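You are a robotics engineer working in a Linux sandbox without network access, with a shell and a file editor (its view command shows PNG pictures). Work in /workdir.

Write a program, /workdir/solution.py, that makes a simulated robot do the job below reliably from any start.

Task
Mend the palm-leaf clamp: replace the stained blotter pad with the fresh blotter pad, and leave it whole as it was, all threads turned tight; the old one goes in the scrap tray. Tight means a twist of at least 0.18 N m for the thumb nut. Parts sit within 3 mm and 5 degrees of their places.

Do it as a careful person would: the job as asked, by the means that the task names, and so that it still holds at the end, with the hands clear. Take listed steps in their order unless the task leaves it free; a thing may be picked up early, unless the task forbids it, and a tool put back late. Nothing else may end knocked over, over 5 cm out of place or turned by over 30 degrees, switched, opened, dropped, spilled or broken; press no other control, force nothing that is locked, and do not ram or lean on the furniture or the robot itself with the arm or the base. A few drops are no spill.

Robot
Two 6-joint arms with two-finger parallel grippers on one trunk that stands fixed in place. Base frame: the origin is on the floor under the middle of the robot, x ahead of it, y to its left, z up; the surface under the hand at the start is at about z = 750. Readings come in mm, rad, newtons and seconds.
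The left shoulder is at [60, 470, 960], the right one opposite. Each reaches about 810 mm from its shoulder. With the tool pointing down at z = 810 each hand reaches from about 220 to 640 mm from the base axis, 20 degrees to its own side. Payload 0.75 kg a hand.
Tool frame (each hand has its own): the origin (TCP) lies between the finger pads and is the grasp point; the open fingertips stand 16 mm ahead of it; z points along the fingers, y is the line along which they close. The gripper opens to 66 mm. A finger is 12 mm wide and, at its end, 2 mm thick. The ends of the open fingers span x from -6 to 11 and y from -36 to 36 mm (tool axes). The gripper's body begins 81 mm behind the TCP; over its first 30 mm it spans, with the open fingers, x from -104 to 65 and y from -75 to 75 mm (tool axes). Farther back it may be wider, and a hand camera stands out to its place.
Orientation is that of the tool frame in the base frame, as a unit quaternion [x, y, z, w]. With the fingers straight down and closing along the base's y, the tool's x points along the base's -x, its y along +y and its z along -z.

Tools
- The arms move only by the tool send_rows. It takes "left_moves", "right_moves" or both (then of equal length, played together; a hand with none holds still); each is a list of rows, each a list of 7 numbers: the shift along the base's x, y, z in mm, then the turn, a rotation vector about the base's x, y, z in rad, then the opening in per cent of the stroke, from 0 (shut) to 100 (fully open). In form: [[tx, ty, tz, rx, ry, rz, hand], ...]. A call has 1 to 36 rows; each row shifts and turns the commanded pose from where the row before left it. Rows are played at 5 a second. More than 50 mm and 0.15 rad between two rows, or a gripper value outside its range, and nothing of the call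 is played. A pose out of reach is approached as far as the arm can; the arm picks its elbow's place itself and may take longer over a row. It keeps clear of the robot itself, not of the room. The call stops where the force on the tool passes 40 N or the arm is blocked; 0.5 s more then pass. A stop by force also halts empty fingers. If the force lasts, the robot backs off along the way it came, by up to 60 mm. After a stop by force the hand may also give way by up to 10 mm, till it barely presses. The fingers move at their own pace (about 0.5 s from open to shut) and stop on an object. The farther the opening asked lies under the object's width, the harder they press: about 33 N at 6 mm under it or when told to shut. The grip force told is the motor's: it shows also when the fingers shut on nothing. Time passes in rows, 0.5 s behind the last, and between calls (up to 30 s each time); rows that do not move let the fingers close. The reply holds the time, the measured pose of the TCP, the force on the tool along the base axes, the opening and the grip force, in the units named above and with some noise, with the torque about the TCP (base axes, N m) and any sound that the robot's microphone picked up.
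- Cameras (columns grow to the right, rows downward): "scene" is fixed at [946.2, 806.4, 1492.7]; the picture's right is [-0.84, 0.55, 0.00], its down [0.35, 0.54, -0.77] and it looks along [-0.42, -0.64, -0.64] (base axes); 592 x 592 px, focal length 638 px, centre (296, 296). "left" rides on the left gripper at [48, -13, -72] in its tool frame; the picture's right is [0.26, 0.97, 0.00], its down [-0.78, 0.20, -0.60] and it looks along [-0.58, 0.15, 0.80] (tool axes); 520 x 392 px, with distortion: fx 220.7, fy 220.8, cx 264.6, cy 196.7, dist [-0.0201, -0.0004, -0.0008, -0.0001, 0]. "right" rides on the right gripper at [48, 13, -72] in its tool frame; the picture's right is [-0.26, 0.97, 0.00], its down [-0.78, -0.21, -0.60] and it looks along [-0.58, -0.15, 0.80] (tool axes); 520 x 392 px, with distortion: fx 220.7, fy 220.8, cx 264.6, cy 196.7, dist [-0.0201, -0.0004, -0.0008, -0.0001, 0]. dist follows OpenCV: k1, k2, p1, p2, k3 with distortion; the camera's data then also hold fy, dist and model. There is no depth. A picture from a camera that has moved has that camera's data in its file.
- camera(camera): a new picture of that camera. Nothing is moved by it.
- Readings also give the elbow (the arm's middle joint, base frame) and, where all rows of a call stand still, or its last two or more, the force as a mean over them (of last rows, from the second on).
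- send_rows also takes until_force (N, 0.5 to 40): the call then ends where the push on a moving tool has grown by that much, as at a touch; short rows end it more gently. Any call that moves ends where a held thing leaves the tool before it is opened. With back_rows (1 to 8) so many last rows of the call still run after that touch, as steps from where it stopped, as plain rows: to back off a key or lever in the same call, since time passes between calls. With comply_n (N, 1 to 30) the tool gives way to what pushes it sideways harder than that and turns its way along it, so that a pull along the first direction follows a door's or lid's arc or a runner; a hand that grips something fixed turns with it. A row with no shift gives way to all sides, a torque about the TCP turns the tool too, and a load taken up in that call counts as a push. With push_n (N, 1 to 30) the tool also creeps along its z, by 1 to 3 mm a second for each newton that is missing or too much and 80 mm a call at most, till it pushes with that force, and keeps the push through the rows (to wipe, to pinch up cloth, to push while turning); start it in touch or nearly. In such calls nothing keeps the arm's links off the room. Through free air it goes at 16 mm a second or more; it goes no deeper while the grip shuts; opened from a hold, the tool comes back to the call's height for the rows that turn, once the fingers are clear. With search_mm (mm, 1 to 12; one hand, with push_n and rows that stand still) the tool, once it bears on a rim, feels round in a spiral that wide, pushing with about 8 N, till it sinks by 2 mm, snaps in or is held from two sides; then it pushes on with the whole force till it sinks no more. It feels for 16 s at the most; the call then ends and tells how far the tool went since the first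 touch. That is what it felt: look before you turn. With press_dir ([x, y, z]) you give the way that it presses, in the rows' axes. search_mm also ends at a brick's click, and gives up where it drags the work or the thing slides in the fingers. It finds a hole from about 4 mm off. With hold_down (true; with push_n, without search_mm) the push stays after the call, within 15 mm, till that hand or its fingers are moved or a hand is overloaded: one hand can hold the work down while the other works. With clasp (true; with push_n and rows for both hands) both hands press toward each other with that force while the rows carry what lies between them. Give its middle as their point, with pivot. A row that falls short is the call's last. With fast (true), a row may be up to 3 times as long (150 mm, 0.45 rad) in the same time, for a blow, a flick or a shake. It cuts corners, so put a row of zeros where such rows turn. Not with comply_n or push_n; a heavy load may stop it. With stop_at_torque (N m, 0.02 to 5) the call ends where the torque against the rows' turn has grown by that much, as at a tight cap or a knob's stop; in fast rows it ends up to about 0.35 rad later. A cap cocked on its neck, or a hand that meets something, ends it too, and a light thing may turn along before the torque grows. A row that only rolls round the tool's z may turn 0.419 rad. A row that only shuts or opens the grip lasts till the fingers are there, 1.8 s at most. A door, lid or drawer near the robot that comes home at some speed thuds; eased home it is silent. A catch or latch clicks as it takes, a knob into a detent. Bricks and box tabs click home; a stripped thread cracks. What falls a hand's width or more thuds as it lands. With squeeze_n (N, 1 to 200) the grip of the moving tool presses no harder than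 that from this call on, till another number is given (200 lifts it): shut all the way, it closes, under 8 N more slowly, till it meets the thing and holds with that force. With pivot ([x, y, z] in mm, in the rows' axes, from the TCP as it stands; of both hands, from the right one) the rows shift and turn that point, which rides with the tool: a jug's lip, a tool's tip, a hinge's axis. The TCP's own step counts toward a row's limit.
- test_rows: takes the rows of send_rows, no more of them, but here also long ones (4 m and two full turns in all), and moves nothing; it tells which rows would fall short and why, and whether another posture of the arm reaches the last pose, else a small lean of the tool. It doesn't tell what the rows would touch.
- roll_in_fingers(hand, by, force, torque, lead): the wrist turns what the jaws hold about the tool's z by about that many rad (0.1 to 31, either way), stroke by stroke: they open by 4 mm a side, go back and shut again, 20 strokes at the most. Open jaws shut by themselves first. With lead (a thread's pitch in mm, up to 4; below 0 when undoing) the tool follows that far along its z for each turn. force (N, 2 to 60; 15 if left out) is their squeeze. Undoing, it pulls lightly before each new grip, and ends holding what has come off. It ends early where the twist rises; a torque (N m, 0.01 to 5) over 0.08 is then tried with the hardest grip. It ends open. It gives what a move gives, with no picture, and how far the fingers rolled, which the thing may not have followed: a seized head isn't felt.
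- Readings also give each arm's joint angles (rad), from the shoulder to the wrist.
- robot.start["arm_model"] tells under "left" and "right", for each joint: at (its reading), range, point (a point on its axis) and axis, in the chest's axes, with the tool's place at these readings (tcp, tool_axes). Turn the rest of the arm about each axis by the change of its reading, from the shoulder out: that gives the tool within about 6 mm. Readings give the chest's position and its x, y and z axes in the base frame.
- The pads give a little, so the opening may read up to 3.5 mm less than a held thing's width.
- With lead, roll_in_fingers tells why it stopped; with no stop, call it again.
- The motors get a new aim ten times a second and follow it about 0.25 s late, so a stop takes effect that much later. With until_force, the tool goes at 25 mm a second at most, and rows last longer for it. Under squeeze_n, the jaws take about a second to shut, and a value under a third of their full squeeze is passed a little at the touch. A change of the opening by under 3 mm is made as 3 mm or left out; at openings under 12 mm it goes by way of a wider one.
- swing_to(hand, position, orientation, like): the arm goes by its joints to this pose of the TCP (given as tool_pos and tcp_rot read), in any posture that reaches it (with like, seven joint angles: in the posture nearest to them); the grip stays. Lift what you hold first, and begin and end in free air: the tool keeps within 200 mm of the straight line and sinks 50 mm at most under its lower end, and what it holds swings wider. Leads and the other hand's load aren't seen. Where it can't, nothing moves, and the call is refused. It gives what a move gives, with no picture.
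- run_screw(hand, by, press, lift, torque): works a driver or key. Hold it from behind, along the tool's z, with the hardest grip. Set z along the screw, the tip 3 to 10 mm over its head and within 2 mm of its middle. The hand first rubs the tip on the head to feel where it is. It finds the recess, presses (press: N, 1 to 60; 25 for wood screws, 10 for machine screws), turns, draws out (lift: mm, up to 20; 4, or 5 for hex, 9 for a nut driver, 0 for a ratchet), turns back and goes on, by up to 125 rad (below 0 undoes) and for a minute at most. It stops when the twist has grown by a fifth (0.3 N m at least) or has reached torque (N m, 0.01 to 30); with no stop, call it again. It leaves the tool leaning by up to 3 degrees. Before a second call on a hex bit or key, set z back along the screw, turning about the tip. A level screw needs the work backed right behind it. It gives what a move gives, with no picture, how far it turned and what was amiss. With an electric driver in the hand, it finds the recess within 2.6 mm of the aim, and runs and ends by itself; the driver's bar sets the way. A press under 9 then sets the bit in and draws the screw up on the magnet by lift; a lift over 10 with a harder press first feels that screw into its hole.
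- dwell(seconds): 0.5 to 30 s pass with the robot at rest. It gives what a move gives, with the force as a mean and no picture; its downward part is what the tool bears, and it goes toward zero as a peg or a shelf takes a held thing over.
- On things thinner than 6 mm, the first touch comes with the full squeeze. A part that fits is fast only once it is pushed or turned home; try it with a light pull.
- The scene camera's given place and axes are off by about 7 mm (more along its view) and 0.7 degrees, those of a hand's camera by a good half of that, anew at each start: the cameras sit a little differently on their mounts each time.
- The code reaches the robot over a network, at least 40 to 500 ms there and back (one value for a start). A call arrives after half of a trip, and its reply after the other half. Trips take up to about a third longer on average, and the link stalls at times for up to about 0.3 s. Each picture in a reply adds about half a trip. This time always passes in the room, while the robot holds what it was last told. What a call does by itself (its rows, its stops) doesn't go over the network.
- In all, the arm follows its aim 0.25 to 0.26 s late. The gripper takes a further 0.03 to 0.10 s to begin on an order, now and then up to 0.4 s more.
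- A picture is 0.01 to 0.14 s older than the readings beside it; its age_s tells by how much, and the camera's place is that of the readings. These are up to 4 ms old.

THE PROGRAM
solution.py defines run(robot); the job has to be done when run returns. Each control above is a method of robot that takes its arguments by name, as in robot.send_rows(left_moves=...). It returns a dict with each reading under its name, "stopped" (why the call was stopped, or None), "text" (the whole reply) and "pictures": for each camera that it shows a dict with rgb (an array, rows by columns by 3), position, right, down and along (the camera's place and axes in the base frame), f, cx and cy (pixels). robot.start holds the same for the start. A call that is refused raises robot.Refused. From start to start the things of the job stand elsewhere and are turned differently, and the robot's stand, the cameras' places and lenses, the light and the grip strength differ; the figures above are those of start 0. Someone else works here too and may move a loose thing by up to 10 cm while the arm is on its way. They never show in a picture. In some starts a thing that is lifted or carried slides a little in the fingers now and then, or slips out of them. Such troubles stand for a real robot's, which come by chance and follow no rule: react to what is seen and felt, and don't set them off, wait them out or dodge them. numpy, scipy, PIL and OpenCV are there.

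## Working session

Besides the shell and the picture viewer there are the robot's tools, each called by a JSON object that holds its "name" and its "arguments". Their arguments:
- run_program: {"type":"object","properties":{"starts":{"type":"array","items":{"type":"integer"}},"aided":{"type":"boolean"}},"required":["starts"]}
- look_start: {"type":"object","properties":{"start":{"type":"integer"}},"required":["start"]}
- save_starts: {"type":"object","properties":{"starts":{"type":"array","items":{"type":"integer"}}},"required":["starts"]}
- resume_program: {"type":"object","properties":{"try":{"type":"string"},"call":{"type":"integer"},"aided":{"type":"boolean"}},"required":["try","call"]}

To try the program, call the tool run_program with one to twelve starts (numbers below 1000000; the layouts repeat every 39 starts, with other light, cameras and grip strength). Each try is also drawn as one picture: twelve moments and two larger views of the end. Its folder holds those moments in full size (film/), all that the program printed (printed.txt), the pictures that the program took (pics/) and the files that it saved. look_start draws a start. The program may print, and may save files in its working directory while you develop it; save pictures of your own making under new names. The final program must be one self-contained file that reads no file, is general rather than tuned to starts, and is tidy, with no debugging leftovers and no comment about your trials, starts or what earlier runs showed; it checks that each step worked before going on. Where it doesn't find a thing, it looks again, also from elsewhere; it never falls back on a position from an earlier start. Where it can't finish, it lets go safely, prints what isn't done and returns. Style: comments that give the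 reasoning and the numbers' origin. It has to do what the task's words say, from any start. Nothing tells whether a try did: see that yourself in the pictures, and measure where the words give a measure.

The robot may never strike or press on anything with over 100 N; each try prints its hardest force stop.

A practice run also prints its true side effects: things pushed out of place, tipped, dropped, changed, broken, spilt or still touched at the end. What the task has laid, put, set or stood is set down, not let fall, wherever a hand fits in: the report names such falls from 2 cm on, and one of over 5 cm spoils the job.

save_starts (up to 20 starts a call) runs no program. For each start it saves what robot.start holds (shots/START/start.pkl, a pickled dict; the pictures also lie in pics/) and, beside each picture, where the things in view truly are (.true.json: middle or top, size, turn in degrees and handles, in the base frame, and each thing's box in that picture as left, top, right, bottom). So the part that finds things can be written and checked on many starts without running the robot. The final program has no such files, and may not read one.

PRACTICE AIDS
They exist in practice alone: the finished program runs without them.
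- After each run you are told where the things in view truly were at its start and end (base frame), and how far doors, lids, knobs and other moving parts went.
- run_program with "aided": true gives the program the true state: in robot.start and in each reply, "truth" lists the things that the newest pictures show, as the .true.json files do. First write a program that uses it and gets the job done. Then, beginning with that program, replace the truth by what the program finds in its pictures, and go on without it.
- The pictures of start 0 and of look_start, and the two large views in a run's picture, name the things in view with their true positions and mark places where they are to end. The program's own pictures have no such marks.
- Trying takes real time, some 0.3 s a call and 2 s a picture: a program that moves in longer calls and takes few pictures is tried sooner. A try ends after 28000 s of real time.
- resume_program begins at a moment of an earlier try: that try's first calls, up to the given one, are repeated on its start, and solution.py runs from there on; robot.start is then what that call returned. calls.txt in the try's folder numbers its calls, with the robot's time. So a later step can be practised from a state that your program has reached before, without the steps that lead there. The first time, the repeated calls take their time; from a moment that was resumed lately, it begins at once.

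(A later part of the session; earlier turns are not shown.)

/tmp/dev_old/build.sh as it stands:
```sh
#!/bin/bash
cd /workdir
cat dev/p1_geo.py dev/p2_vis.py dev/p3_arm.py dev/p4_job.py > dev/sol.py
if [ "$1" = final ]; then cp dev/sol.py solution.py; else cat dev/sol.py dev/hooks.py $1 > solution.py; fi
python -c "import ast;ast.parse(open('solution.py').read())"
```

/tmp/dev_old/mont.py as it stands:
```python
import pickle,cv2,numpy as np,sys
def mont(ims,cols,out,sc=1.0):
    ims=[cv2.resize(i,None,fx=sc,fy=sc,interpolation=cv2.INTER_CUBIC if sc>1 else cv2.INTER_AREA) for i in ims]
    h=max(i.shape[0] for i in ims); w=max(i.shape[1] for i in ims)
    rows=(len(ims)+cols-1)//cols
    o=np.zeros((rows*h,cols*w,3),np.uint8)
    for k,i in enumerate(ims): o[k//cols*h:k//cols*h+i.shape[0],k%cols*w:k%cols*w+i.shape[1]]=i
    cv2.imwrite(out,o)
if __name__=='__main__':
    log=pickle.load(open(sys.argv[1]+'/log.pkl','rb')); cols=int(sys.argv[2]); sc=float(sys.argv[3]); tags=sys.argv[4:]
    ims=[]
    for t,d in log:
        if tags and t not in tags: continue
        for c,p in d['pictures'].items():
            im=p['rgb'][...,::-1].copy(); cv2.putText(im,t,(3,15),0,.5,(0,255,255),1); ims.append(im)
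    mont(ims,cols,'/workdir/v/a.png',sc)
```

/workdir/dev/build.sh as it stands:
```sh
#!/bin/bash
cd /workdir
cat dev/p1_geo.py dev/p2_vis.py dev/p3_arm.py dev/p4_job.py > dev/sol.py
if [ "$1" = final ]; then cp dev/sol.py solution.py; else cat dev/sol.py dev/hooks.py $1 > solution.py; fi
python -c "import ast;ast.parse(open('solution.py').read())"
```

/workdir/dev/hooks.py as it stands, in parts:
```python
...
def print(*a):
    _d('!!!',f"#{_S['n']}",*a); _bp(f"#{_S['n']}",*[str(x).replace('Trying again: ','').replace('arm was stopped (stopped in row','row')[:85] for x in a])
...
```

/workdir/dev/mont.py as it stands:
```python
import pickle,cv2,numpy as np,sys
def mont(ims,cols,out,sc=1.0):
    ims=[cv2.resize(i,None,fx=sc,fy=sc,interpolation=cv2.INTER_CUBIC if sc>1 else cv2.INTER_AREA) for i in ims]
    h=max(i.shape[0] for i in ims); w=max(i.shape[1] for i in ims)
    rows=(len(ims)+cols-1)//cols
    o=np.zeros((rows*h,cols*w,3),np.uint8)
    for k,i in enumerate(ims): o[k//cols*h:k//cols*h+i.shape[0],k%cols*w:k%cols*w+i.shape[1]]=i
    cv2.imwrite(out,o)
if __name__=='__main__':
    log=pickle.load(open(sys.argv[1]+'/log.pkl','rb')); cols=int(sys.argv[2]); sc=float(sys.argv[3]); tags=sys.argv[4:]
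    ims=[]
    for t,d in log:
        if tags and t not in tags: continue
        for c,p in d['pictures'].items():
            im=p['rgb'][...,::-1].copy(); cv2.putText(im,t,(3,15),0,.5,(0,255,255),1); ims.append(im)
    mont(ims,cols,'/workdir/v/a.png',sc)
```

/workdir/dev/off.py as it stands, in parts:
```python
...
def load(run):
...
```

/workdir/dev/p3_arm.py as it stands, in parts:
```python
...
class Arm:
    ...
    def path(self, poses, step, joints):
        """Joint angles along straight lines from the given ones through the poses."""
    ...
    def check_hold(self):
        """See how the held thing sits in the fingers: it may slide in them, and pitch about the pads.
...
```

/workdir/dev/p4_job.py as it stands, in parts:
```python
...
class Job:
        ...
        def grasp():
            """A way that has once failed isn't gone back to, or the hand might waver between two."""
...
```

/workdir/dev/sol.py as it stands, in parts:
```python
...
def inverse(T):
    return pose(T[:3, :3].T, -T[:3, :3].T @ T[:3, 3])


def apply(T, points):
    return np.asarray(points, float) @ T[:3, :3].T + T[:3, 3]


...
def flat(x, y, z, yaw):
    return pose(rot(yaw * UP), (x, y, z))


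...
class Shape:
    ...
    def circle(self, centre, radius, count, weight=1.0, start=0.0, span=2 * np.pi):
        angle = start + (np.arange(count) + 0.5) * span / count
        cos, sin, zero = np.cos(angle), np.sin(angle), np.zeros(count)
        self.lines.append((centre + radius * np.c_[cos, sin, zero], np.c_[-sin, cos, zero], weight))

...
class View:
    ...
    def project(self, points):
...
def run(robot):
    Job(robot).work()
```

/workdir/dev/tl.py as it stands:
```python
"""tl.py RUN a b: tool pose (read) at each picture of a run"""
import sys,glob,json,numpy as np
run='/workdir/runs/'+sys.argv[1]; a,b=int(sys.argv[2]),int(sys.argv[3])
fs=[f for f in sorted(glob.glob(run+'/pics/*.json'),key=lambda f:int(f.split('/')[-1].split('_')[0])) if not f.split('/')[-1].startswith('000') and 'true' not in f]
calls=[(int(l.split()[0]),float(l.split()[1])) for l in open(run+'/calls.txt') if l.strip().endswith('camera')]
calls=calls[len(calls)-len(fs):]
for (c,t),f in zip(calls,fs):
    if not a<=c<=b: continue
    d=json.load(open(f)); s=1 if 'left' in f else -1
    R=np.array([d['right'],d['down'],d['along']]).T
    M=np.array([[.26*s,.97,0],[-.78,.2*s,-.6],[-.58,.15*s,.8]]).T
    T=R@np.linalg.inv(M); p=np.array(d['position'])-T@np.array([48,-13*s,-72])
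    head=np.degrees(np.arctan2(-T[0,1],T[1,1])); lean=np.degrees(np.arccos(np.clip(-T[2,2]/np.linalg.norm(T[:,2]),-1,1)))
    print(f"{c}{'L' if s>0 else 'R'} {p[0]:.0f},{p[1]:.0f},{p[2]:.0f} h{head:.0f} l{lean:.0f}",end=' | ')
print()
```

View /workdir/v/a.png

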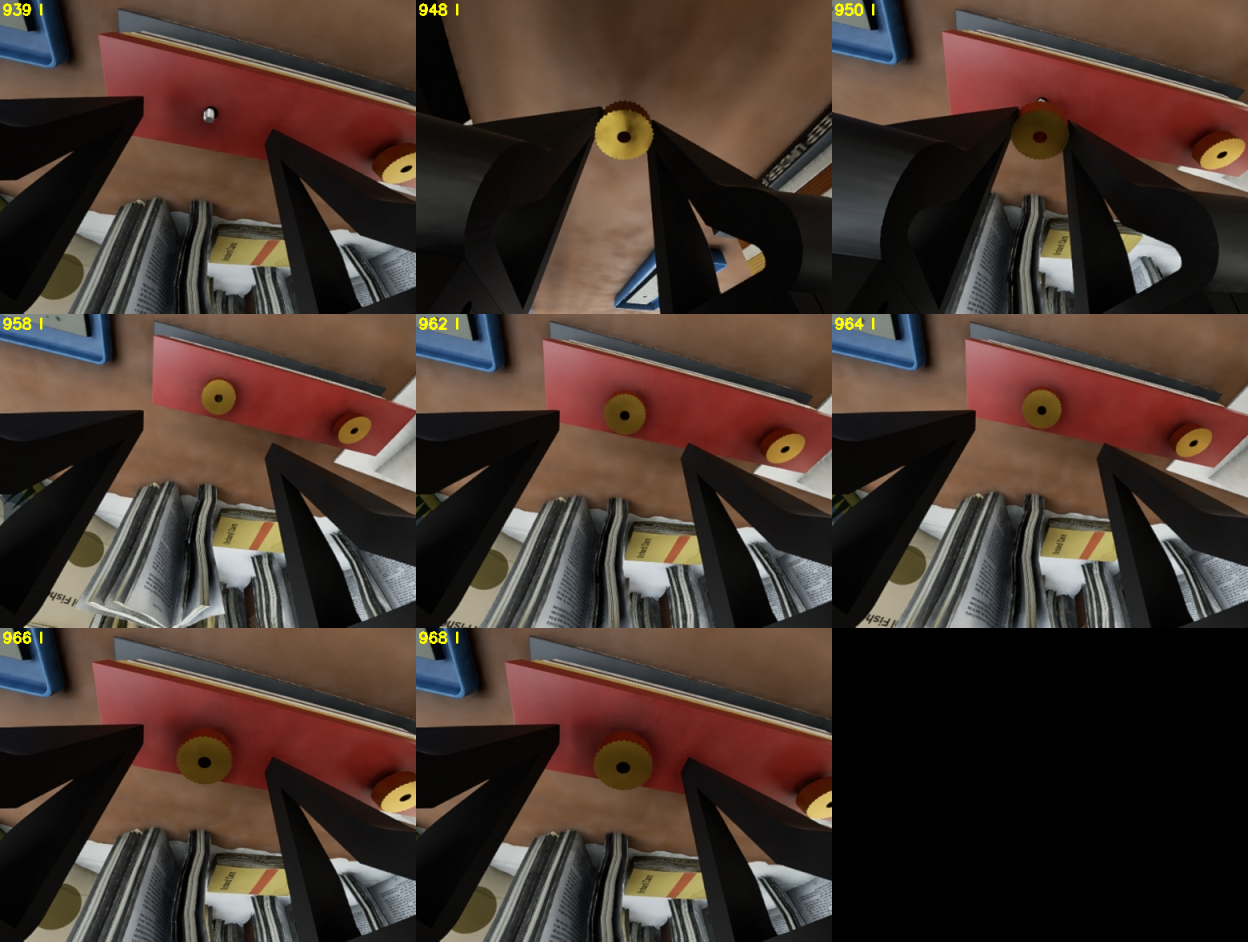

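```bash
cd /workdir && cat dev/off.py; cat runs/044_start3902/printed.txt runs/044_start3904/printed.txt; sed -n 1,330p dev/p2_vis.py
```

```text
"""Offline replay on a final-build run's pictures: from off import *; job,V=load(RUN); V(call) -> (arm,view)"""
import sys,glob,json,pickle,types,numpy as np,cv2
sys.path.insert(0,'/workdir/dev')
import sol as S
np.set_printoptions(precision=2,suppress=True,linewidth=200)
def load(run):
    start=pickle.load(open(f"/workdir/shots/{run.split('start')[1]}/start.pkl",'rb')); run='/workdir/runs/'+run
    fs=[f for f in sorted(glob.glob(run+'/pics/*.json'),key=lambda f:int(f.split('/')[-1].split('_')[0])) if not f.split('/')[-1].startswith('000') and 'true' not in f]
    calls=[int(l.split()[0]) for l in open(run+'/calls.txt') if l.strip().endswith('camera')]
    F=dict(zip(calls,fs)); job=S.Job(types.SimpleNamespace(start=start,Refused=KeyError))
    def V(c,gap=66.):
        d=json.load(open(F[c])); d['rgb']=cv2.imread(F[c][:-4]+'png')[...,::-1]; arm=job.arms['right' in F[c]]
        T=S.camera_pose(d)@S.inverse(arm.given_mount); q=arm.path([T],np.inf,arm.zero)[-1]
        arm.reply=dict(arm.reply); arm.reply.update({arm.name+'_joint angles':np.insert(q,2,0),arm.name+'_finger_gap':gap,arm.name+'_tool_pos':T[:3,3],arm.name+'_tcp_rot':S.Rotation.from_matrix(T[:3,:3]).as_quat()})
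        return arm,arm.view(d)
    for arm,cs in zip(job.arms,((2,4,6),(8,10,12))):
        arm.mount=S.find_mount([arm.view(start['pictures'][arm.name])]+[V(c)[1] for c in cs],arm.given_mount)
    return job,V
_m=S.match; M=[]
def match(view,thing,place,x,prior,expected):
    r=_m(view,thing,place,x,prior,expected); M.append((round(float(r[2]),2),int(r[0]@prior@r[0]))); return r
S.match=match
def see(V,c,thing,*a,gap=66.,quiet=False,**k):
    arm,view=V(c,gap); M.clear(); ok=arm.locate(thing,*a,view=view,**k)
    if not quiet: print(c,arm.name,thing.name,ok,M[:6],None if thing.pose is None else (thing.pose[:3,3],round(np.degrees(S.yaw_of(thing.pose)),1)),np.degrees(arm.error))
    return ok
Trying again: the stained pad doesn't get down.
Trying again: the right nut isn't made out in the fingers.
Trying again: the left nut isn't made out in the fingers.

# ---------------------------------------------------------------- shapes

class Shape:
    """Points along a thing's edges with their directions, and the boxes that can hide them.
    The origin is the middle of the underside, and x runs along the thing."""

    def __init__(self, tolerance=1.0):
        self.lines, self.boxes, self.drums = [], [], []
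        self.tolerance = tolerance      # pixels by which an edge may miss and still count as met

    def line(self, a, b, weight=1.0, spacing=4.0):
        a, b = np.array(a, float), np.array(b, float)
        length = np.linalg.norm(b - a)
        along = (b - a) / length
        steps = np.linspace(3, length - 3, max(2, int(length / spacing)))[:, None]    # corners are blurred
        self.lines.append((a + steps * along, np.tile(along, (len(steps), 1)), weight))

    def circle(self, centre, radius, count, weight=1.0, start=0.0, span=2 * np.pi):
        angle = start + (np.arange(count) + 0.5) * span / count
        cos, sin, zero = np.cos(angle), np.sin(angle), np.zeros(count)
        self.lines.append((centre + radius * np.c_[cos, sin, zero], np.c_[-sin, cos, zero], weight))

    def rectangle(self, length, width, z, weight=1.0):
        corners = np.array([(-1, -1), (1, -1), (1, 1), (-1, 1), (-1, -1)]) * (length / 2, width / 2)
        for k in range(4):
            self.line((*corners[k], z), (*corners[k + 1], z), weight, 2.5 if k % 2 else 5.0)

    def box(self, length, width, low, high, x=0.0):
        self.boxes.append((np.array([x - length / 2, -width / 2, low]), np.array([x + length / 2, width / 2, high])))

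    def drum(self, radius, low, high, eye):
        """A cylinder round the z axis: its rims, and its two sides as the eye sees them."""
        for z in (low, high):
            self.circle((0, 0, z), radius, int(3.5 * radius))
        distance = np.hypot(*eye[:2])
        for angle in np.array([-1, 1]) * np.arccos(radius / distance) if distance > radius else []:
            side = rot(angle * UP) @ (eye * (1, 1, 0)) * radius / distance
            self.line(side + (low - 2) * UP, side + (high + 2) * UP, spacing=2.5)
        self.drums.append((radius, low, high))

    def seen_from(self, eye):
        """Points, directions, weights and line numbers of what the boxes and drums don't hide."""
        points, along = (np.vstack([line[k] for line in self.lines]) for k in (0, 1))
        number = np.concatenate([[k] * len(line[0]) for k, line in enumerate(self.lines)])
        weight = np.array([line[2] for line in self.lines])[number]
        ray = eye - points
        ray[np.abs(ray) < 1e-9] = 1e-9
        seen = np.ones(len(points), bool)
        for low, high in self.boxes:
            a, b = (low + 0.05 - points) / ray, (high - 0.05 - points) / ray
            enter, leave = np.minimum(a, b).max(1), np.maximum(a, b).min(1)
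            seen &= (leave <= np.maximum(enter, 0)) | (enter >= 1)
        for radius, low, high in self.drums:
            enter, leave = np.sort((np.array([[low + 0.05], [high - 0.05]]) - points[:, 2]) / ray[:, 2], 0)
            nearest = np.clip(-(points * ray)[:, :2].sum(1) / (ray ** 2)[:, :2].sum(1), np.maximum(enter, 0), leave)
            seen &= (leave <= 0) | (np.hypot(*(points + nearest[:, None] * ray)[:, :2].T) > radius - 0.1)
        return points[seen], along[seen], weight[seen], number[seen]


class Thing:
    """A box-shaped thing that is told from the others by its colour."""

    def __init__(self, name, colour, length, width, height):
        self.name, self.colour = name, colour
        self.length, self.width, self.height = length, width, height
        self.pose = None        # where it was last seen
        self.rest = TABLE       # the height of what it lies on
        self.askew = False      # it has fallen, and may lie at any height and tilt
        self.twin = None        # another thing that looks the same

    def face(self):
        """Colour, length, width, foot and top of the part that it is found by."""
        return self.colour, self.length, self.width, 0.0, self.height

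    def outline(self, eye):
        """The border of that part's colour, anticlockwise: a side that faces the eye ends at its foot."""
        _, length, width, foot, top = self.face()
        shape = Shape(2.0)
        corners = np.array([(-1, -1), (1, -1), (1, 1), (-1, 1), (-1, -1)]) * (length / 2, width / 2)
        for a, b in zip(corners, corners[1:]):
            middle = (a + b) / 2
            z = foot if (eye[:2] - middle) @ middle > 0 else top
            shape.line((*a, z), (*b, z), spacing=3.0 if a[0] == b[0] else 6.0)
        return shape

    def shape(self, eye):
        shape = Shape()
        shape.rectangle(self.length, self.width, self.height)
        shape.rectangle(self.length, self.width, 0.0, 0.3)     # the foot is soft with shadow
        shape.box(self.length, self.width, 0.0, self.height)
        return shape

    def narrowest(self):
        """The least width by which the fingers may get it."""
        return self.width

    def corners(self):
        return np.array([(x * self.length / 2, y * self.width / 2, z * self.height)
                         for x in (-1, 1) for y in (-1, 1) for z in (0, 1)])

    def hull(self):
        """Points all along its long edges, which the lens bends."""
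        return np.linspace(*self.corners().reshape(2, 4, 3), 30).reshape(-1, 3)

    def foot(self, P):
        """The height of its lowest point, if it is at P."""
        return apply(P, self.hull())[:, 2].min()

    def middle(self):
        return apply(self.pose, (0, 0, self.height / 2))

    def meets(self, points, margin=2.0, boxes=None):
        """For each point, whether it comes within the margin of the thing."""
        local = apply(inverse(self.pose), points)
        return np.any([np.all((local > low - margin) & (local < high + margin), 1)
                       for low, high in boxes or self.shape(UP).boxes], 0)

    def rests_on(self, other, T):
        return Thing.meets(other, apply(T, self.hull()), 7, [other.corners()[[0, -1]]]).any()

    def could_be_seen(self, T, eye, others):
        """Whether, at T, it would rest on something and the others wouldn't hide it from the eye."""
        sight = np.linspace(apply(T, self.height / 2 * UP), eye, 200)
        rests = abs(self.foot(T) - TABLE) < 7 or any(self.rests_on(other, T) for other in others)
        return rests and not any(other.meets(sight, 0).any() for other in others)


class Tray(Thing):
    def meets(self, points, margin=2.0):
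        over_floor = np.all(np.abs(apply(inverse(self.pose), points)[:, :2]) < np.divide(TRAY[:2], 2) - 4 - margin, 1)
        return super().meets(points, margin) & ~over_floor


class Plate(Thing):
    def __init__(self, name, colour, width, height):
        super().__init__(name, colour, LENGTH, width, height)

    def shape(self, eye):
        shape = super().shape(eye)
        for x in (-POST_AT, POST_AT):
            shape.circle((x, 0, self.height), HOLE_RADIUS, 12)
        return shape

    def attitudes(self):
        """It may lean on something with either long edge."""
        return [pose(rot([roll, 0, 0])) for roll in (0.0, 0.6, -0.6, 1.2, -1.2)]


class Nut(Thing):
    def __init__(self, name, post):
        super().__init__(name, "gold", 2 * NUT_RADIUS, 2 * NUT_RADIUS, NUT_HEIGHT)
        self.post = post        # where its post stands along the clamp
        self.turns = 0.0        # how far it is undone

    def face(self):
        """Upright, its top is an even gold.  The rest mirrors, but is always poor in blue."""
        return ("brass", 24.0, 24.0, 0.0, 10.0) if self.askew else super().face()

    def outline(self, eye):
        shape = Shape(1.7)                                      # the rim is knurled
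        if self.askew:      # the convex hull of its edges, as the eye sees them
            points = np.vstack([line[0] for line in self.shape(eye).lines])
            rays = (points - eye) @ Rotation.align_vectors([eye - 10 * UP], [UP])[0].as_matrix()
            hull = points[cv2.convexHull((rays[:, :2] / rays[:, 2:]).astype("f4") * 1e3, returnPoints=False)[:, 0]]
            along = np.roll(hull, -1, 0) - hull
            shape.lines.append((hull + along / 2, along / np.linalg.norm(along, axis=1)[:, None], 1.0))
        else:
            shape.circle((0, 0, NUT_HEIGHT), NUT_RADIUS, 48)
        return shape

    def shape(self, eye):
        shape = Shape(0.6 + 110 / np.linalg.norm(eye) if self.askew else 1.7)
        shape.circle((0, 0, NUT_HEIGHT), BORE_RADIUS, 12)
        if self.askew:
            shape.circle((0, 0, 0), BORE_RADIUS + 0.4, 12)
            shape.drum(NUT_RADIUS, COLLAR_HEIGHT, NUT_HEIGHT, eye)
            shape.drum(COLLAR_RADIUS, 0.0, COLLAR_HEIGHT, eye)
        else:
            shape.circle((0, 0, NUT_HEIGHT), NUT_RADIUS, 48)
        return shape

    def attitudes(self):
        """It comes to rest upright, on the edges of collar and disc, on its rim or upside down."""
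        tilts = [np.zeros(3), np.array([np.pi, 0, 0])]
        tilts += [tilt * np.array([np.cos(a), np.sin(a), 0])
                  for tilt in (0.87, np.pi / 2) for a in np.arange(10) * np.pi / 5]
        return [pose(rot(tilt), 10 * UP) @ pose(p=-10 * UP) for tilt in tilts]

    def grasp(self, heading, lean, P=None):
        """The hand on the middle of its disc, were it at P; the fingertips stay 3 mm over what it lies on."""
        P = self.pose if P is None else P
        point = apply(P, (NUT_HEIGHT + COLLAR_HEIGHT) / 2 * UP)
        point[2] = max(point[2], self.foot(P) + 8.5) + 6 * abs(np.sin(lean))
        return hand_pose(point, heading, lean, NUT_DEPTH)

    def narrowest(self):
        return self.height if self.askew else self.width

    def rests_on(self, other, T):
        """Unlike a plate, it can't overhang."""
        return other.meets(np.array([(*apply(T, self.height / 2 * UP)[:2], self.foot(T) - 2)]), 6).any()

    def meets(self, points, margin=2.0):
        return np.linalg.norm(points - self.middle(), axis=1) < NUT_RADIUS + 1 + margin

    def hull(self):
        return np.array([(radius * np.cos(a), radius * np.sin(a), z) for a in np.arange(24) * np.pi / 12
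                         for radius, z in ((COLLAR_RADIUS, 0), (NUT_RADIUS, COLLAR_HEIGHT), (NUT_RADIUS, NUT_HEIGHT))])


class Clamp(Thing):
    def __init__(self, plates, nuts):
        super().__init__("clamp", None, BED[0], BED[1], POST_TOP)
        self.plates, self.nuts = plates, nuts       # what is on it now, from the bed up

    def top(self):
        return BED[2] + sum(plate.height for plate in self.plates)

    def at(self, along, across, height):
        return self.pose @ pose(p=(along, across, height))

    def nut_height(self, nut):
        return TABLE + self.top() + PITCH * np.clip(nut.turns, 0, THREAD_TURNS)

    def place_parts(self):
        """Give what is on the clamp the poses that follow from the clamp's own."""
        z = BED[2]
        for plate in self.plates:
            plate.pose, z = self.at(0, 0, z), z + plate.height
        for nut in self.nuts:
            nut.rest = self.nut_height(nut)
            nut.pose = self.at(nut.post, 0, nut.rest - TABLE)

    def corners(self):
        return super().corners() * (1, 1, 1 + NUT_HEIGHT / POST_TOP * bool(self.nuts))

    def face(self):
        plate = self.plates[-1]
        return plate.colour, LENGTH, plate.width, self.top() - plate.height, self.top()

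    def shape(self, eye):
        # The plates have play on the posts, so the top one decides; its edges are the surest to be seen.
        shape = Shape()
        shape.rectangle(BED[0], BED[1], BED[2], 0.3)
        shape.rectangle(BED[0], BED[1], 0.0, 0.15)
        shape.box(BED[0], BED[1], 0.0, BED[2])
        z = BED[2]
        for plate in self.plates:
            if z == BED[2] or plate.width > self.plates[0].width:
                shape.rectangle(LENGTH, plate.width, z, 0.6 if plate is self.plates[-1] else 0.15)
            shape.rectangle(LENGTH, plate.width, z + plate.height, 1.0 if plate is self.plates[-1] else 0.15)
            shape.box(LENGTH, plate.width, z, z + plate.height)
            z += plate.height
        for nut in self.nuts:
            shape.box(nut.length, nut.width, z, z + NUT_HEIGHT + THREAD_TURNS * PITCH, nut.post)
        for x in self.bare_posts():
            shape.circle((x, 0, z), HOLE_RADIUS, 24)
            shape.box(1.7 * POST_RADIUS, 1.7 * POST_RADIUS, z, POST_TOP, x)
        return shape

    def bare_posts(self):
        return [x for x in (-POST_AT, POST_AT) if all(nut.post != x for nut in self.nuts)]

    def post_outline(self, x, eye):
        """Two lines across the view of the post, and the far side of its chamfer."""
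        shape, across = Shape(), np.cross(UP, eye - (x, 0, 0))
        shape.circle((x, 0, POST_TOP - 0.6), POST_RADIUS, 12, start=np.arctan2(across[1], across[0]), span=np.pi)
        for side in POST_RADIUS * np.outer((-1, 1), across / np.linalg.norm(across)):
            shape.line(side + (x, 0, self.top() - 2), side + (x, 0, POST_TOP + 1), spacing=1.5)
        return shape


# ---------------------------------------------------------------- pictures

# Colours are told by the logarithms r = ln(R / G), b = ln(B / G) and v = mean ln(RGB), of
# which r and b barely change with the light.  Each limit lies between the colour's own
# values and those of the wooden table (r = 0.21, b = -0.18, v = 4.8).
COLOURS = {
    "red": lambda r, b, v: ramp(r + b, 0.1, 0.3) * ramp(r, 0.1, 0.2),
    "white": lambda r, b, v: ramp(b - r, -0.22, -0.1) * ramp(b - r, 0.35, 0.2) * ramp(v, 4.5, 4.9),
    "blue": lambda r, b, v: ramp(b - r, 0.15, 0.35) * ramp(v, 3.4, 3.8),
    "yellow": lambda r, b, v: ramp(r + b, -0.12, -0.24) * ramp(r - b, 0.12, 0.22) * ramp(v, 3.2, 3.5),
    "glare": lambda r, b, v: ramp(v - r - 0.8 * b, 5.38, 5.46),     # brass that mirrors a lamp is cream to white
    "gold": lambda *logs: np.maximum(COLOURS["yellow"](*logs), COLOURS["glare"](*logs)),
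    "brass": lambda r, b, v: np.maximum(ramp(b, -0.35, -0.55), COLOURS["glare"](r, b, v)),
    "green": lambda r, b, v: ramp(r + b, -0.04, -0.09) * ramp(np.abs(r - b), 0.3, 0.2) * ramp(v, 3.4, 3.8),
    "wood": lambda r, b, v: ramp(r - b, 0.14, 0.24) * ramp(np.abs(r + b), 0.25, 0.15) * ramp(v, 3.7, 4.0),
}

# One finger in the tool frame, with x counted from the axis that the hand turns about and y from
# its inner face: the three edges that the hand's camera sees (tip, back and outer) and the
# corners of all that it hides.
FINGER_EDGES = [((6.4, 0, TIP), (-0.2, 0, TIP), 8),
                ((-2.5, 0.33, 13.3), (-23.2, 5.94, -43.3), 20),
                ((8.86, 3.43, 13.8), (15.82, 18.16, -20.7), 20)]
FINGER_HULL = np.array([(8.3, 0, TIP), (-1.3, 0, TIP), (-25.6, 6.6, -50), (-41, 10, -70), (-41, 60, -70),
                        (24, 60, -40), (21, 22, -22), (17.7, 22.1, -25), (8.3, 2.2, TIP)])


class View:
    """One picture of a hand's camera.  Points are given in the camera's frame."""

    def __init__(self, picture, joints, gap):
        self.joints, self.gap = joints, gap
        self.rgb = picture["rgb"].astype("f4")
        self.focus = np.array([picture["f"], picture.get("fy", picture["f"])])
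        self.centre = np.array([picture["cx"], picture["cy"]])
        self.lens = picture.get("dist", np.zeros(5))
        log = np.log(cv2.GaussianBlur(self.rgb, (0, 0), 0.8) + 10)
        self.logs = log[..., 0] - log[..., 1], log[..., 2] - log[..., 1], log.mean(2)
        self.clear = np.pad(np.ones(np.subtract(log.shape[:2], 6), "u1"), 3)

    def colour(self, name):
        return COLOURS[name](*self.logs).astype("f4")

    def project(self, points):
        x, y = np.moveaxis(points[..., :2] / np.maximum(points[..., 2:], 1e-3), -1, 0)
        k1, k2, p1, p2, _ = self.lens
        r2 = np.minimum(x * x + y * y, 4)       # the lens model folds back far outside the picture
        gain = 1 + k1 * r2 + k2 * r2 * r2
        bent = np.stack([x * gain + 2 * p1 * x * y + p2 * (r2 + 2 * x * x),
                         y * gain + 2 * p2 * x * y + p1 * (r2 + 2 * y * y)], -1)
        return np.clip(bent * self.focus + self.centre, -3000, 3000)

    def cover(self, points):
        """Leave out the part of the picture that these points span."""
        if np.any(points[:, 2] > 2):
            hull = cv2.convexHull(self.project(points[points[:, 2] > 2]).round().astype("i4"))
            cv2.fillConvexPoly(self.clear, hull, 0)
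```

```bash
cd /workdir && sed -n 330,549p dev/p2_vis.py
```

```text
            cv2.fillConvexPoly(self.clear, hull, 0)
            cv2.polylines(self.clear, [hull], True, 0, 7)

    def sample(self, image, pixels, how=cv2.INTER_LINEAR):
        if not pixels.size:
            return np.zeros(pixels.shape[:-1] + image.shape[2:])
        grid = pixels.reshape(len(pixels), -1, 2).astype("f4")
        values = cv2.remap(image, grid, None, how, borderMode=cv2.BORDER_REPLICATE)
        return values.reshape(pixels.shape[:-1] + image.shape[2:])

    def shows(self, points):
        return (points[..., 2] > 15) & (self.sample(self.clear, self.project(points), cv2.INTER_NEAREST) > 0)

    def from_above(self, colour, camera, xs, ys, z):
        """A map of the level plane at z: +1 where it has the colour, -1 where not, 0 where unseen."""
        x, y = np.meshgrid(xs, ys)
        points = apply(inverse(camera), np.dstack([x, y, np.full_like(x, z)]))
        return (2 * self.sample(self.colour(colour), self.project(points)) - 1) * self.shows(points)

    def edges(self, image, pixels, normals, reach, falling):
        """Offset along each normal, to a fraction of a pixel, and strength of the best edge near by."""
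        steps = np.arange(-reach - 1.5, reach + 1.51, 0.5)
        sideways = np.array([-1, 0, 1.0])[:, None] * (normals[:, ::-1] * (-1, 1))[:, None, None]
        grid = pixels[:, None, None] + steps[:, None, None] * normals[:, None, None] + sideways
        profile = self.sample(image, grid, cv2.INTER_CUBIC).mean(2)
        slope = (profile[:, :-4] - profile[:, 4:]) / 2
        slope = np.maximum(slope, 0) if falling else np.linalg.norm(slope, axis=2)
        before, here, after, steps = slope[:, :-2], slope[:, 1:-1], slope[:, 2:], steps[3:-3]
        peaks = here * ((here >= before) & (here >= after))
        best = np.argmax(peaks * (1 - 0.5 * (steps / reach) ** 2), 1)
        rows = np.arange(len(best))
        a, b, c = before[rows, best], here[rows, best], after[rows, best]
        return steps[best] + 0.25 * np.clip((a - c) / np.minimum(a - 2 * b + c, -1e-6), -1, 1), peaks[rows, best]


def fit(view, shape_from, place, x, prior, image, reaches, falling=False):
    """Move the numbers x until the shape, put into the camera's frame by place(x), lies on the
    picture's edges.  The last six of x are the shape's own, and prior is the inverse covariance
    of x about zero.  With falling, only edges count where the image drops toward the outside.
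    Gives x, its inverse covariance, and the shares of the shape's main lines that met an edge:
    of those that tell where it lies lengthwise, and of those that tell it crosswise."""
    for reach in reaches:
        T = place(x)
        eye = inverse(T)[:3, 3]
        shape = shape_from(eye)
        points, along, weight, number = shape.seen_from(eye)
        seen = view.shows(apply(T, points))
        if np.sum(weight[seen] >= 1) < 15:
            return x, prior, np.zeros(2)
        points, along, weight, number = points[seen], along[seen], weight[seen], number[seen]
        pixels = view.project(apply(T, points))
        tangents = view.project(apply(T, points + 0.1 * along)) - pixels
        normals = tangents[:, ::-1] * (-1, 1) / (np.linalg.norm(tangents, axis=1)[:, None] + 1e-12)
        # Two lines under 3 pixels apart blur into each other.
        blurred = (np.abs(pixels[:, None] - pixels).sum(2) + 1e3 * (number[:, None] == number)).min(1) < 3
        main, weight = weight >= 1, weight * np.where(blurred, 0.1, 1.0)
        offset, strength = view.edges(image, pixels, normals, reach, falling)
        sharp = np.clip(strength / (0.2 if falling else 12.0), 0, 1) ** 2
        found = pixels + offset[:, None] * normals

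        def misses(x):
            return ((view.project(apply(place(x), points)) - found) * normals).sum(1)

        miss = misses(x)
        J = np.array([(misses(x + 1e-5 * unit) - miss) / 1e-5 for unit in np.eye(len(x))]).T
        for scale in (0.6, 0.4, 0.3, 0.25):     # stray edges are weighed down step by step
            w = weight * sharp / (1 + (miss / (scale * reach)) ** 2) ** 2
            information = J.T @ (J * w[:, None]) + prior
            step = -np.linalg.solve(information, J.T @ (w * miss) + prior @ x)
            x, miss = x + step, miss + J @ step
    say = np.abs(J[:, -6:-4]) * (main * weight)[:, None]
    met = (np.abs(miss) < shape.tolerance + 1.5 * blurred) & (sharp > 0.1)
    return x, information, met @ say / (say.sum(0) + 0.05)


def match(view, thing, place, x, prior, expected):
    """Fit first to the border of the thing's colour, which can't be mistaken from far off, then
    to all its edges, which are exact but lie close together.  A long thing's far end hardly tells
    where it lies lengthwise, and the near hole draws the fit in from 2 mm only, so several starts
    are tried, also round the expected x.  Gives x, its inverse covariance and a score up to 1."""
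    name, length, width, _, top = thing.face()
    colour = cv2.GaussianBlur(view.colour(name), (0, 0), 0.7)
    x = fit(view, thing.outline, place, x, prior / 4, colour, (24, 12, 6, 4), True)[0]
    lengthwise, starts, shifts, fits = np.eye(len(x))[-6], [x, expected], [0], []
    if not isinstance(thing, Nut):
        starts, shifts = starts + [x + (expected - x) * lengthwise], [0, -3, 3, -6, 6, -10, 10]
    for shift in shifts:
        for start in starts:
            fits.append(fit(view, thing.shape, place, start + shift * lengthwise, prior, view.rgb, (4, 3, 2, 2)))
        if max(shares.min() for *_, shares in fits) > 0.9:
            break
    x, information, shares = max(fits, key=lambda f: f[2].mean() - f[0] @ prior @ f[0] / 400)
    # All plates have the same edges; only the colour tells which one it is.
    face = apply(place(x), [(a * length, b * width, top) for a in np.linspace(-0.35, 0.35, 15) for b in (-0.3, 0, 0.3)])
    hues = np.r_[view.sample(colour, view.project(face))[view.shows(face)], 0.5]
    wrong_way_up = isinstance(thing, Nut) and collar_shows(view, place(x))
    return x, information, 0.0 if wrong_way_up else min(shares.mean(), 0.4 + hues.mean())


def collar_shows(view, T):
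    """Upside down, a nut shows all the edges of an upright one, but also its collar, where the top should be
    even.  The logarithm of the brightness changes by over 0.6 a mm at that, and by under 0.25 in a reflection."""
    eye = inverse(T)[:3, 3]
    x, y = np.meshgrid(*[np.arange(-11, 11.1, 0.5)] * 2)
    points = apply(T, np.dstack([x, y, np.full_like(x, NUT_HEIGHT)]))
    top = view.shows(points) & (np.abs(np.hypot(x, y) - 8) < 3)
    slope = np.hypot(*np.gradient(view.sample(view.logs[2], view.project(points)), 0.5))
    return eye[2] > 0.6 * np.linalg.norm(eye) and np.sum(slope[top] > 0.42) > 0.1 * top.sum()


def contrast(view, image, T, shape, offsets):
    """For each offset, the contrast along the shape's lines; as a root, so that a faint edge
    all along outweighs a glint."""
    points, along, _, _ = shape.seen_from(inverse(T)[:3, 3])
    if view.shows(apply(T, points)).mean() < 0.7:
        return -np.linalg.norm(offsets, axis=1)
    tangents = view.project(apply(T, points + 0.1 * along)) - view.project(apply(T, points))
    normals = tangents[:, ::-1] * (-1, 1) / np.linalg.norm(tangents, axis=1)[:, None]
    pixels = view.project(apply(T, points + offsets[:, None]))
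    step = np.atleast_3d(view.sample(image, pixels + normals) - view.sample(image, pixels - normals))
    return np.sqrt(np.linalg.norm(step, axis=2)).mean(1)


def on_posts(view, camera, clamp):
    """The clamp's pose, moved so that its posts lie where the picture shows them: the plates,
    which give most of its edges, have 1.3 mm of play.  The far post only tells the turn."""
    T = inverse(camera) @ clamp.pose
    eye = inverse(T)[:3, 3]
    x, *others = sorted(clamp.bare_posts(), key=lambda x: abs(x - eye[0]))
    steps = np.linspace(-3, 3, 61)
    grid = np.array([(dx, dy, 0) for dx in steps for dy in steps])
    if np.hypot(eye[0] - x, eye[1]) < 0.3 * (eye[2] - POST_TOP):
        # End on, it shows the two rims of its chamfer; an even grey within tells them from the hole's rim.
        rims = Shape()
        rims.circle((x, 0, POST_TOP), POST_FLAT, 20)
        rims.circle((x, 0, POST_TOP - 1), POST_RADIUS + 0.2, 20)
        within = grid[np.linalg.norm(grid, axis=1) < 0.7 * POST_FLAT][::17] + (x, 0, POST_TOP)
        uneven = view.sample(view.rgb, view.project(apply(T, within + grid[:, None]))).std(1)
        score = contrast(view, view.rgb, T, rims, grid) - np.sqrt(np.linalg.norm(uneven, axis=1))
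    else:       # aslant it glints, and only its want of colour gives a clean outline
        score = contrast(view, np.minimum(view.logs[0], 0.6), T, clamp.post_outline(x, eye), grid)
    near, turn = grid[score.argmax()], 0.0
    if others and POST_TOP - clamp.top() > 10:
        line = np.outer(steps, (0, 1, 0)) + (near[0], 0, 0)
        far = line[contrast(view, view.rgb, T, clamp.post_outline(others[0], eye), line).argmax()]
        turn = (far[1] - near[1]) / (others[0] - x)
    return clamp.pose @ flat(x + near[0], near[1], 0, turn) @ pose(p=(-x, 0, 0))


def candidates(view, camera, thing, rest, around, radius, yaws):
    """Scores and poses of the three likeliest patches of the thing's colour and size within the radius."""
    colour, length, width, _, top = thing.face()
    cell = 1.0 if length < 50 else 2.0
    half = int((length / 2 + 14) / cell)
    steps = cell * np.arange(-half - int(radius / cell), half + int(radius / cell) + 1)
    seen = view.from_above(colour, camera, around[0] + steps, around[1] + steps, rest + top).astype("f4")
    x, y = np.meshgrid(*[cell * np.arange(-half, half + 1)] * 2)
    inner = steps[half:-half]
    scores = []
    for yaw in yaws:
        along, across = x * np.cos(yaw) + y * np.sin(yaw), y * np.cos(yaw) - x * np.sin(yaw)
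        beyond = np.maximum(np.abs(along) - length / 2, np.abs(across) - width / 2)
        if isinstance(thing, Nut):
            beyond = np.hypot(x, y) - width / 2
        inside, border = beyond < 0, (beyond > 2) & (beyond < 10)
        # A perfect patch scores 1.6; a wide sheet of the same colour only 0.4.
        pattern = (inside / inside.sum() - 0.6 * border / border.sum()).astype("f4")
        scores.append(cv2.matchTemplate(seen, pattern, cv2.TM_CCORR))
    score = np.max(scores, 0) - 0.05 * np.hypot(*np.meshgrid(inner, inner)) / radius
    patches = []
    for _ in range(3):
        row, column = np.unravel_index(score.argmax(), score.shape)
        if score[row, column] < 0.3:
            break
        yaw = yaws[np.argmax([layer[row, column] for layer in scores])]
        patches.append((score[row, column], flat(around[0] + inner[column], around[1] + inner[row], rest, yaw)))
        score[np.hypot(*np.meshgrid(inner - inner[column], inner - inner[row])) < 0.3 * length + 15] = 0
    return patches


def find_mount(views, nominal):
    """The camera's true pose in the tool frame, from where the fingers stand in its pictures.
    Nothing else is black in all of them."""
    view, grey = views[0], np.max([view.rgb.mean(2) for view in views], 0)
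    points, normals = [], []
    for side in (-1, 1):
        inside = view.project(apply(inverse(nominal), (2, side * (view.gap / 2 + 5), -10)))
        for a, b, count in FINGER_EDGES:
            points.append((np.linspace(a, b, count) + (0, view.gap / 2, 0)) * (1, side, 1))
            pixels = view.project(apply(inverse(nominal), points[-1]))
            across = np.gradient(pixels, axis=0)[:, ::-1] * (-1, 1)
            inward = np.sign(((inside - pixels) * across).sum(1))
            normals.append(across * (inward / np.linalg.norm(across, axis=1))[:, None])
    points, normals = np.vstack(points), np.vstack(normals)

    def mount(x):
        return pose(p=x[:3]) @ nominal @ pose(rot(x[3:]))

    # Of all shifts, begin with the one that has black 4 pixels inside the edges and light outside.
    shifts = np.stack(np.meshgrid(*[np.arange(-14, 15, 2.0)] * 3), -1).reshape(-1, 3)
    pixels, light = view.project(apply(inverse(nominal), points - shifts[:, None])), ramp(grey, 45, 90).astype("f4")
    score = (view.sample(light, pixels - 4 * normals) - view.sample(light, pixels + 4 * normals)).mean(1)
    x = np.r_[shifts[score.argmax()], np.zeros(3)]
    prior = np.diag(1 / np.repeat([3.5, 0.004], 3) ** 2)      # how far the mounts are said to be off
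    for reach in (6, 3, 2.5):
        pixels = view.project(apply(inverse(mount(x)), points))
        offset, strength = view.edges(grey, pixels, normals, reach, True)
        found = pixels + offset[:, None] * normals

        def misses(x):
            return ((view.project(apply(inverse(mount(x)), points)) - found) * normals).sum(1)

        for _ in range(4):
            miss = misses(x)
            J = np.array([(misses(x + 1e-5 * unit) - miss) / 1e-5 for unit in np.eye(6)]).T
            w = 8 * (strength > 5) / (1 + (6 * miss / reach) ** 2)
            x = x - np.linalg.solve(J.T @ (J * w[:, None]) + prior, J.T @ (w * miss) + prior @ x)
    if np.mean((np.abs(miss) < 1) & (strength > 5)) < 0.8:
        raise Mishap("the fingers aren't made out in the pictures")
    return mount(x)
```

{"name": "save_starts", "arguments": {"starts": [3901,3902,3904]}}

```text
shots/3901: start.pkl, pics/000_scene.true.json, pics/000_right.true.json, pics/000_left.true.json
shots/3902: start.pkl, pics/000_scene.true.json, pics/000_right.true.json, pics/000_left.true.json
shots/3904: start.pkl, pics/000_scene.true.json, pics/000_right.true.json, pics/000_left.true.json
```

```bash
cd /workdir && python dev/tl.py 044_start3902 640 900 | fold -w 200; echo; python dev/tl.py 044_start3904 620 800 | fold -w 200
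```

```text
642L 510,181,860 h1 l1 | 652L 511,182,859 h-120 l2 | 656L 507,51,899 h3 l17 | 658L 506,53,869 h3 l17 | 660L 507,53,869 h3 l17 | 662L 342,117,824 h-88 l18 | 664L 343,116,779 h-88 l18 | 666L 343,115,773
 h-88 l19 | 669L 342,115,802 h-88 l18 | 671L 508,54,882 h3 l17 | 687L 508,53,884 h3 l17 | 691L 343,117,798 h-88 l18 | 698L 342,114,826 h-89 l20 | 700L 507,53,900 h3 l16 | 702L 506,53,869 h3 l17 | 704L
 506,53,868 h3 l17 | 706L 345,115,825 h-88 l18 | 708L 344,119,780 h-88 l18 | 710L 342,115,772 h-89 l18 | 712L 344,118,772 h-88 l18 | 715L 344,116,803 h-88 l18 | 717L 505,53,881 h3 l17 | 728L 506,53,86
3 h3 l17 | 733L 506,54,862 h3 l16 | 738L 507,53,862 h3 l16 | 743L 505,54,862 h3 l16 | 748L 506,53,862 h3 l16 | 753L 505,53,861 h3 l16 | 755L 506,53,861 h2 l16 | 760L 506,54,859 h3 l16 | 765L 507,55,86
0 h3 l16 | 770L 507,55,859 h3 l16 | 775L 506,56,860 h3 l16 | 777L 507,55,859 h3 l16 | 782L 507,55,859 h3 l16 | 787L 506,54,860 h3 l16 | 789L 505,55,857 h3 l16 | 794L 505,55,860 h3 l16 | 799L 505,55,86
0 h3 l16 | 804L 505,55,859 h3 l16 | 809L 505,55,858 h3 l16 | 814L 506,55,859 h3 l16 | 819L 506,55,859 h3 l16 | 824L 505,56,858 h3 l16 | 829L 506,56,858 h3 l16 | 835L 505,56,858 h3 l16 | 842L 507,57,85
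9 h-59 l17 | 846L 448,148,957 h1 l1 | 

625L 409,54,861 h2 l1 | 632L 409,55,860 h1 l1 | 639L 409,55,859 h1 l1 | 649L 410,54,859 h-129 l1 | 653L 350,149,959 h2 l1 | 
```

```bash
cd /workdir && python dev/tl.py 044_start3904 440 560 | fold -w 200; dev/build.sh >/dev/null; cat > /tmp/h.py <<'E'
import sys; sys.path.insert(0,'/workdir/dev')
from off import *
def hold(run,calls,lean=0.):
    job,V=load(run); nut=job.nuts[0]
    for k,c in enumerate(calls):
        arm,view=V(c,26.3)
        if k==0 or c<0:
            P=S.flat(0,0,750,0); arm.hold=S.inverse(nut.grasp(arm.heading,lean,P))@P
        arm.held=nut; arm.view=lambda picture=None,view=view:view
        M.clear(); ok=arm.check_hold(); del arm.view
        print(run,c,ok,[m[0] for m in M],S.apply(arm.hold,(0,0,0)),S.apply(arm.hold,(0,0,16)),np.degrees(np.arccos(-arm.hold[2,2])).round(1))
if __name__=='__main__':
    hold('044_start3901',[671,673,684,695,709,721,732,744,750,764])
    hold('044_start3901',[852,854]); hold('044_start3901',[948,950])
    hold('044_start3902',[669,671,687],0.3); hold('044_start3902',[715,717],0.3)
E
python /tmp/h.py
```

```text
445L 407,184,883 h1 l1 | 449L 259,112,797 h-89 l1 | 456L 260,116,821 h-88 l1 | 458L 410,183,898 h2 l1 | 460L 410,184,870 h2 l1 | 462L 410,183,868 h2 l1 | 464L 258,117,823 h-88 l1 | 466L 259,118,778 h-
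88 l1 | 468L 260,117,772 h-88 l1 | 471L 259,118,806 h-89 l1 | 473L 408,185,885 h2 l1 | 484L 410,184,862 h1 l1 | 490L 410,184,862 h1 l1 | 496L 410,184,862 h1 l1 | 502L 410,184,862 h2 l1 | 508L 409,183,
861 h1 l1 | 514L 410,184,861 h2 l1 | 520L 409,183,860 h1 l1 | 526L 409,184,860 h1 l1 | 532L 410,184,860 h1 l1 | 538L 410,184,859 h2 l1 | 548L 411,184,859 h-121 l1 | 552L 410,56,897 h2 l2 | 554L 408,54
,867 h2 l1 | 556L 261,76,823 h-88 l1 | 559L 261,74,779 h-88 l1 | 
044_start3901 671 True [0.98] [ 0.89  0.11 22.4 ] [0.84 0.13 6.4 ] 0.2
044_start3901 673 True [1.0] [ 0.95  0.07 22.43] [0.88 0.09 6.43] 0.2
044_start3901 684 True [0.63, 0.88, 0.57, 0.66, 0.52, 0.5] [-1.84  0.07 26.16] [-1.94  0.09 10.16] 0.4
044_start3901 695 True [0.88, 0.7, 0.76, 0.77, 0.59, 0.58] [-1.86  0.07 26.21] [-2.01  0.08 10.21] 0.5
044_start3901 709 True [0.9] [-1.52  0.11 25.72] [-1.68  0.11  9.72] 0.6
044_start3901 721 True [0.84, 0.69, 0.76, 0.79, 0.55, 0.55] [-1.03  0.14 25.07] [-1.22  0.14  9.07] 0.7
044_start3901 732 True [0.87, 0.71, 0.8, 0.77, 0.52, 0.55] [-0.96  0.11 24.99] [-1.19  0.1   8.99] 0.8
044_start3901 744 True [0.86, 0.71, 0.8, 0.77, 0.43, 0.65] [-0.81  0.14 24.83] [-1.1   0.12  8.84] 1.0
044_start3901 750 True [0.9] [-0.77  0.16 24.76] [-1.1   0.13  8.76] 1.2
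044_start3901 764 True [0.9] [-0.66  0.12 24.65] [-1.03  0.08  8.66] 1.3
044_start3901 852 True [1.0] [ 1.43  0.13 22.37] [1.41 0.15 6.37] 0.1
044_start3901 854 True [1.0] [ 1.3   0.04 22.55] [1.28 0.07 6.55] 0.1
044_start3901 948 True [1.0] [ 0.32  0.1  23.43] [0.24 0.11 7.43] 0.3
044_start3901 950 True [1.0] [ 0.05  0.18 23.96] [-0.1   0.21  7.96] 0.6
044_start3902 669 True [1.0] [ 3.05  0.13 23.83] [-1.76  0.11  8.57] 17.5
044_start3902 671 True [1.0] [ 2.85  0.01 24.16] [-1.99 -0.03  8.91] 17.6
044_start3902 687 False [0.68, 0.0, 0.69, 0.67, 0.63, 0.58] [ 2.85  0.01 24.16] [-1.99 -0.03  8.91] 17.6
044_start3902 715 True [1.0] [ 2.84 -0.03 23.21] [-1.92 -0.03  7.93] 17.3
044_start3902 717 True [1.0] [ 2.71 -0.05 23.39] [-2.06 -0.    8.11] 17.3
```

```bash
cd /workdir && cat > /tmp/h2.py <<'E'
import sys; sys.path.insert(0,'/workdir/dev')
from off import *
from mont import mont
ims=[]
def crop(view,arm,holds,label):
    c=view.project(S.apply(S.inverse(arm.mount)@holds[0],(0,0,16.))).round().astype(int); k=5; r=46
    im=np.clip(view.rgb[c[1]-r:c[1]+r,c[0]-r:c[0]+r,::-1]*1.8,0,255).astype('u1'); im=cv2.resize(im,None,fx=k,fy=k,interpolation=cv2.INTER_CUBIC)
    for H,col in zip(holds,((0,255,0),(255,0,255))):
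        for rad,n in ((13.8,48),(2.8,12)):
            a=np.arange(n)*2*np.pi/n; p=view.project(S.apply(S.inverse(arm.mount)@H,np.c_[rad*np.cos(a),rad*np.sin(a),np.full(n,16.)]))
            for q in (p-(c-r)+.5)*k-.5: cv2.circle(im,tuple(q.round().astype(int)),1,col,-1)
    cv2.putText(im,label,(3,18),0,.6,(0,255,255),2); ims.append(im)
def hold(run,calls,lean=0.):
    job,V=load(run); nut=job.nuts[0]
    for k,c in enumerate(calls):
        arm,view=V(c,26.3)
        if k==0:
            P=S.flat(0,0,750,0); arm.hold=S.inverse(nut.grasp(arm.heading,lean,P))@P
        arm.held=nut; arm.view=lambda picture=None,view=view:view
        M.clear(); ok=arm.check_hold(); del arm.view
        if k==0: H=arm.hold
        else: crop(view,arm,[H,arm.hold],f'{run[-4:]} {c}')
hold('044_start3901',[671,673,684,709,764])
hold('044_start3902',[669,671,687],.3)
mont(ims,3,'/workdir/v/a.png',0.9)
E
python /tmp/h2.py
```

```text
(no output)
```

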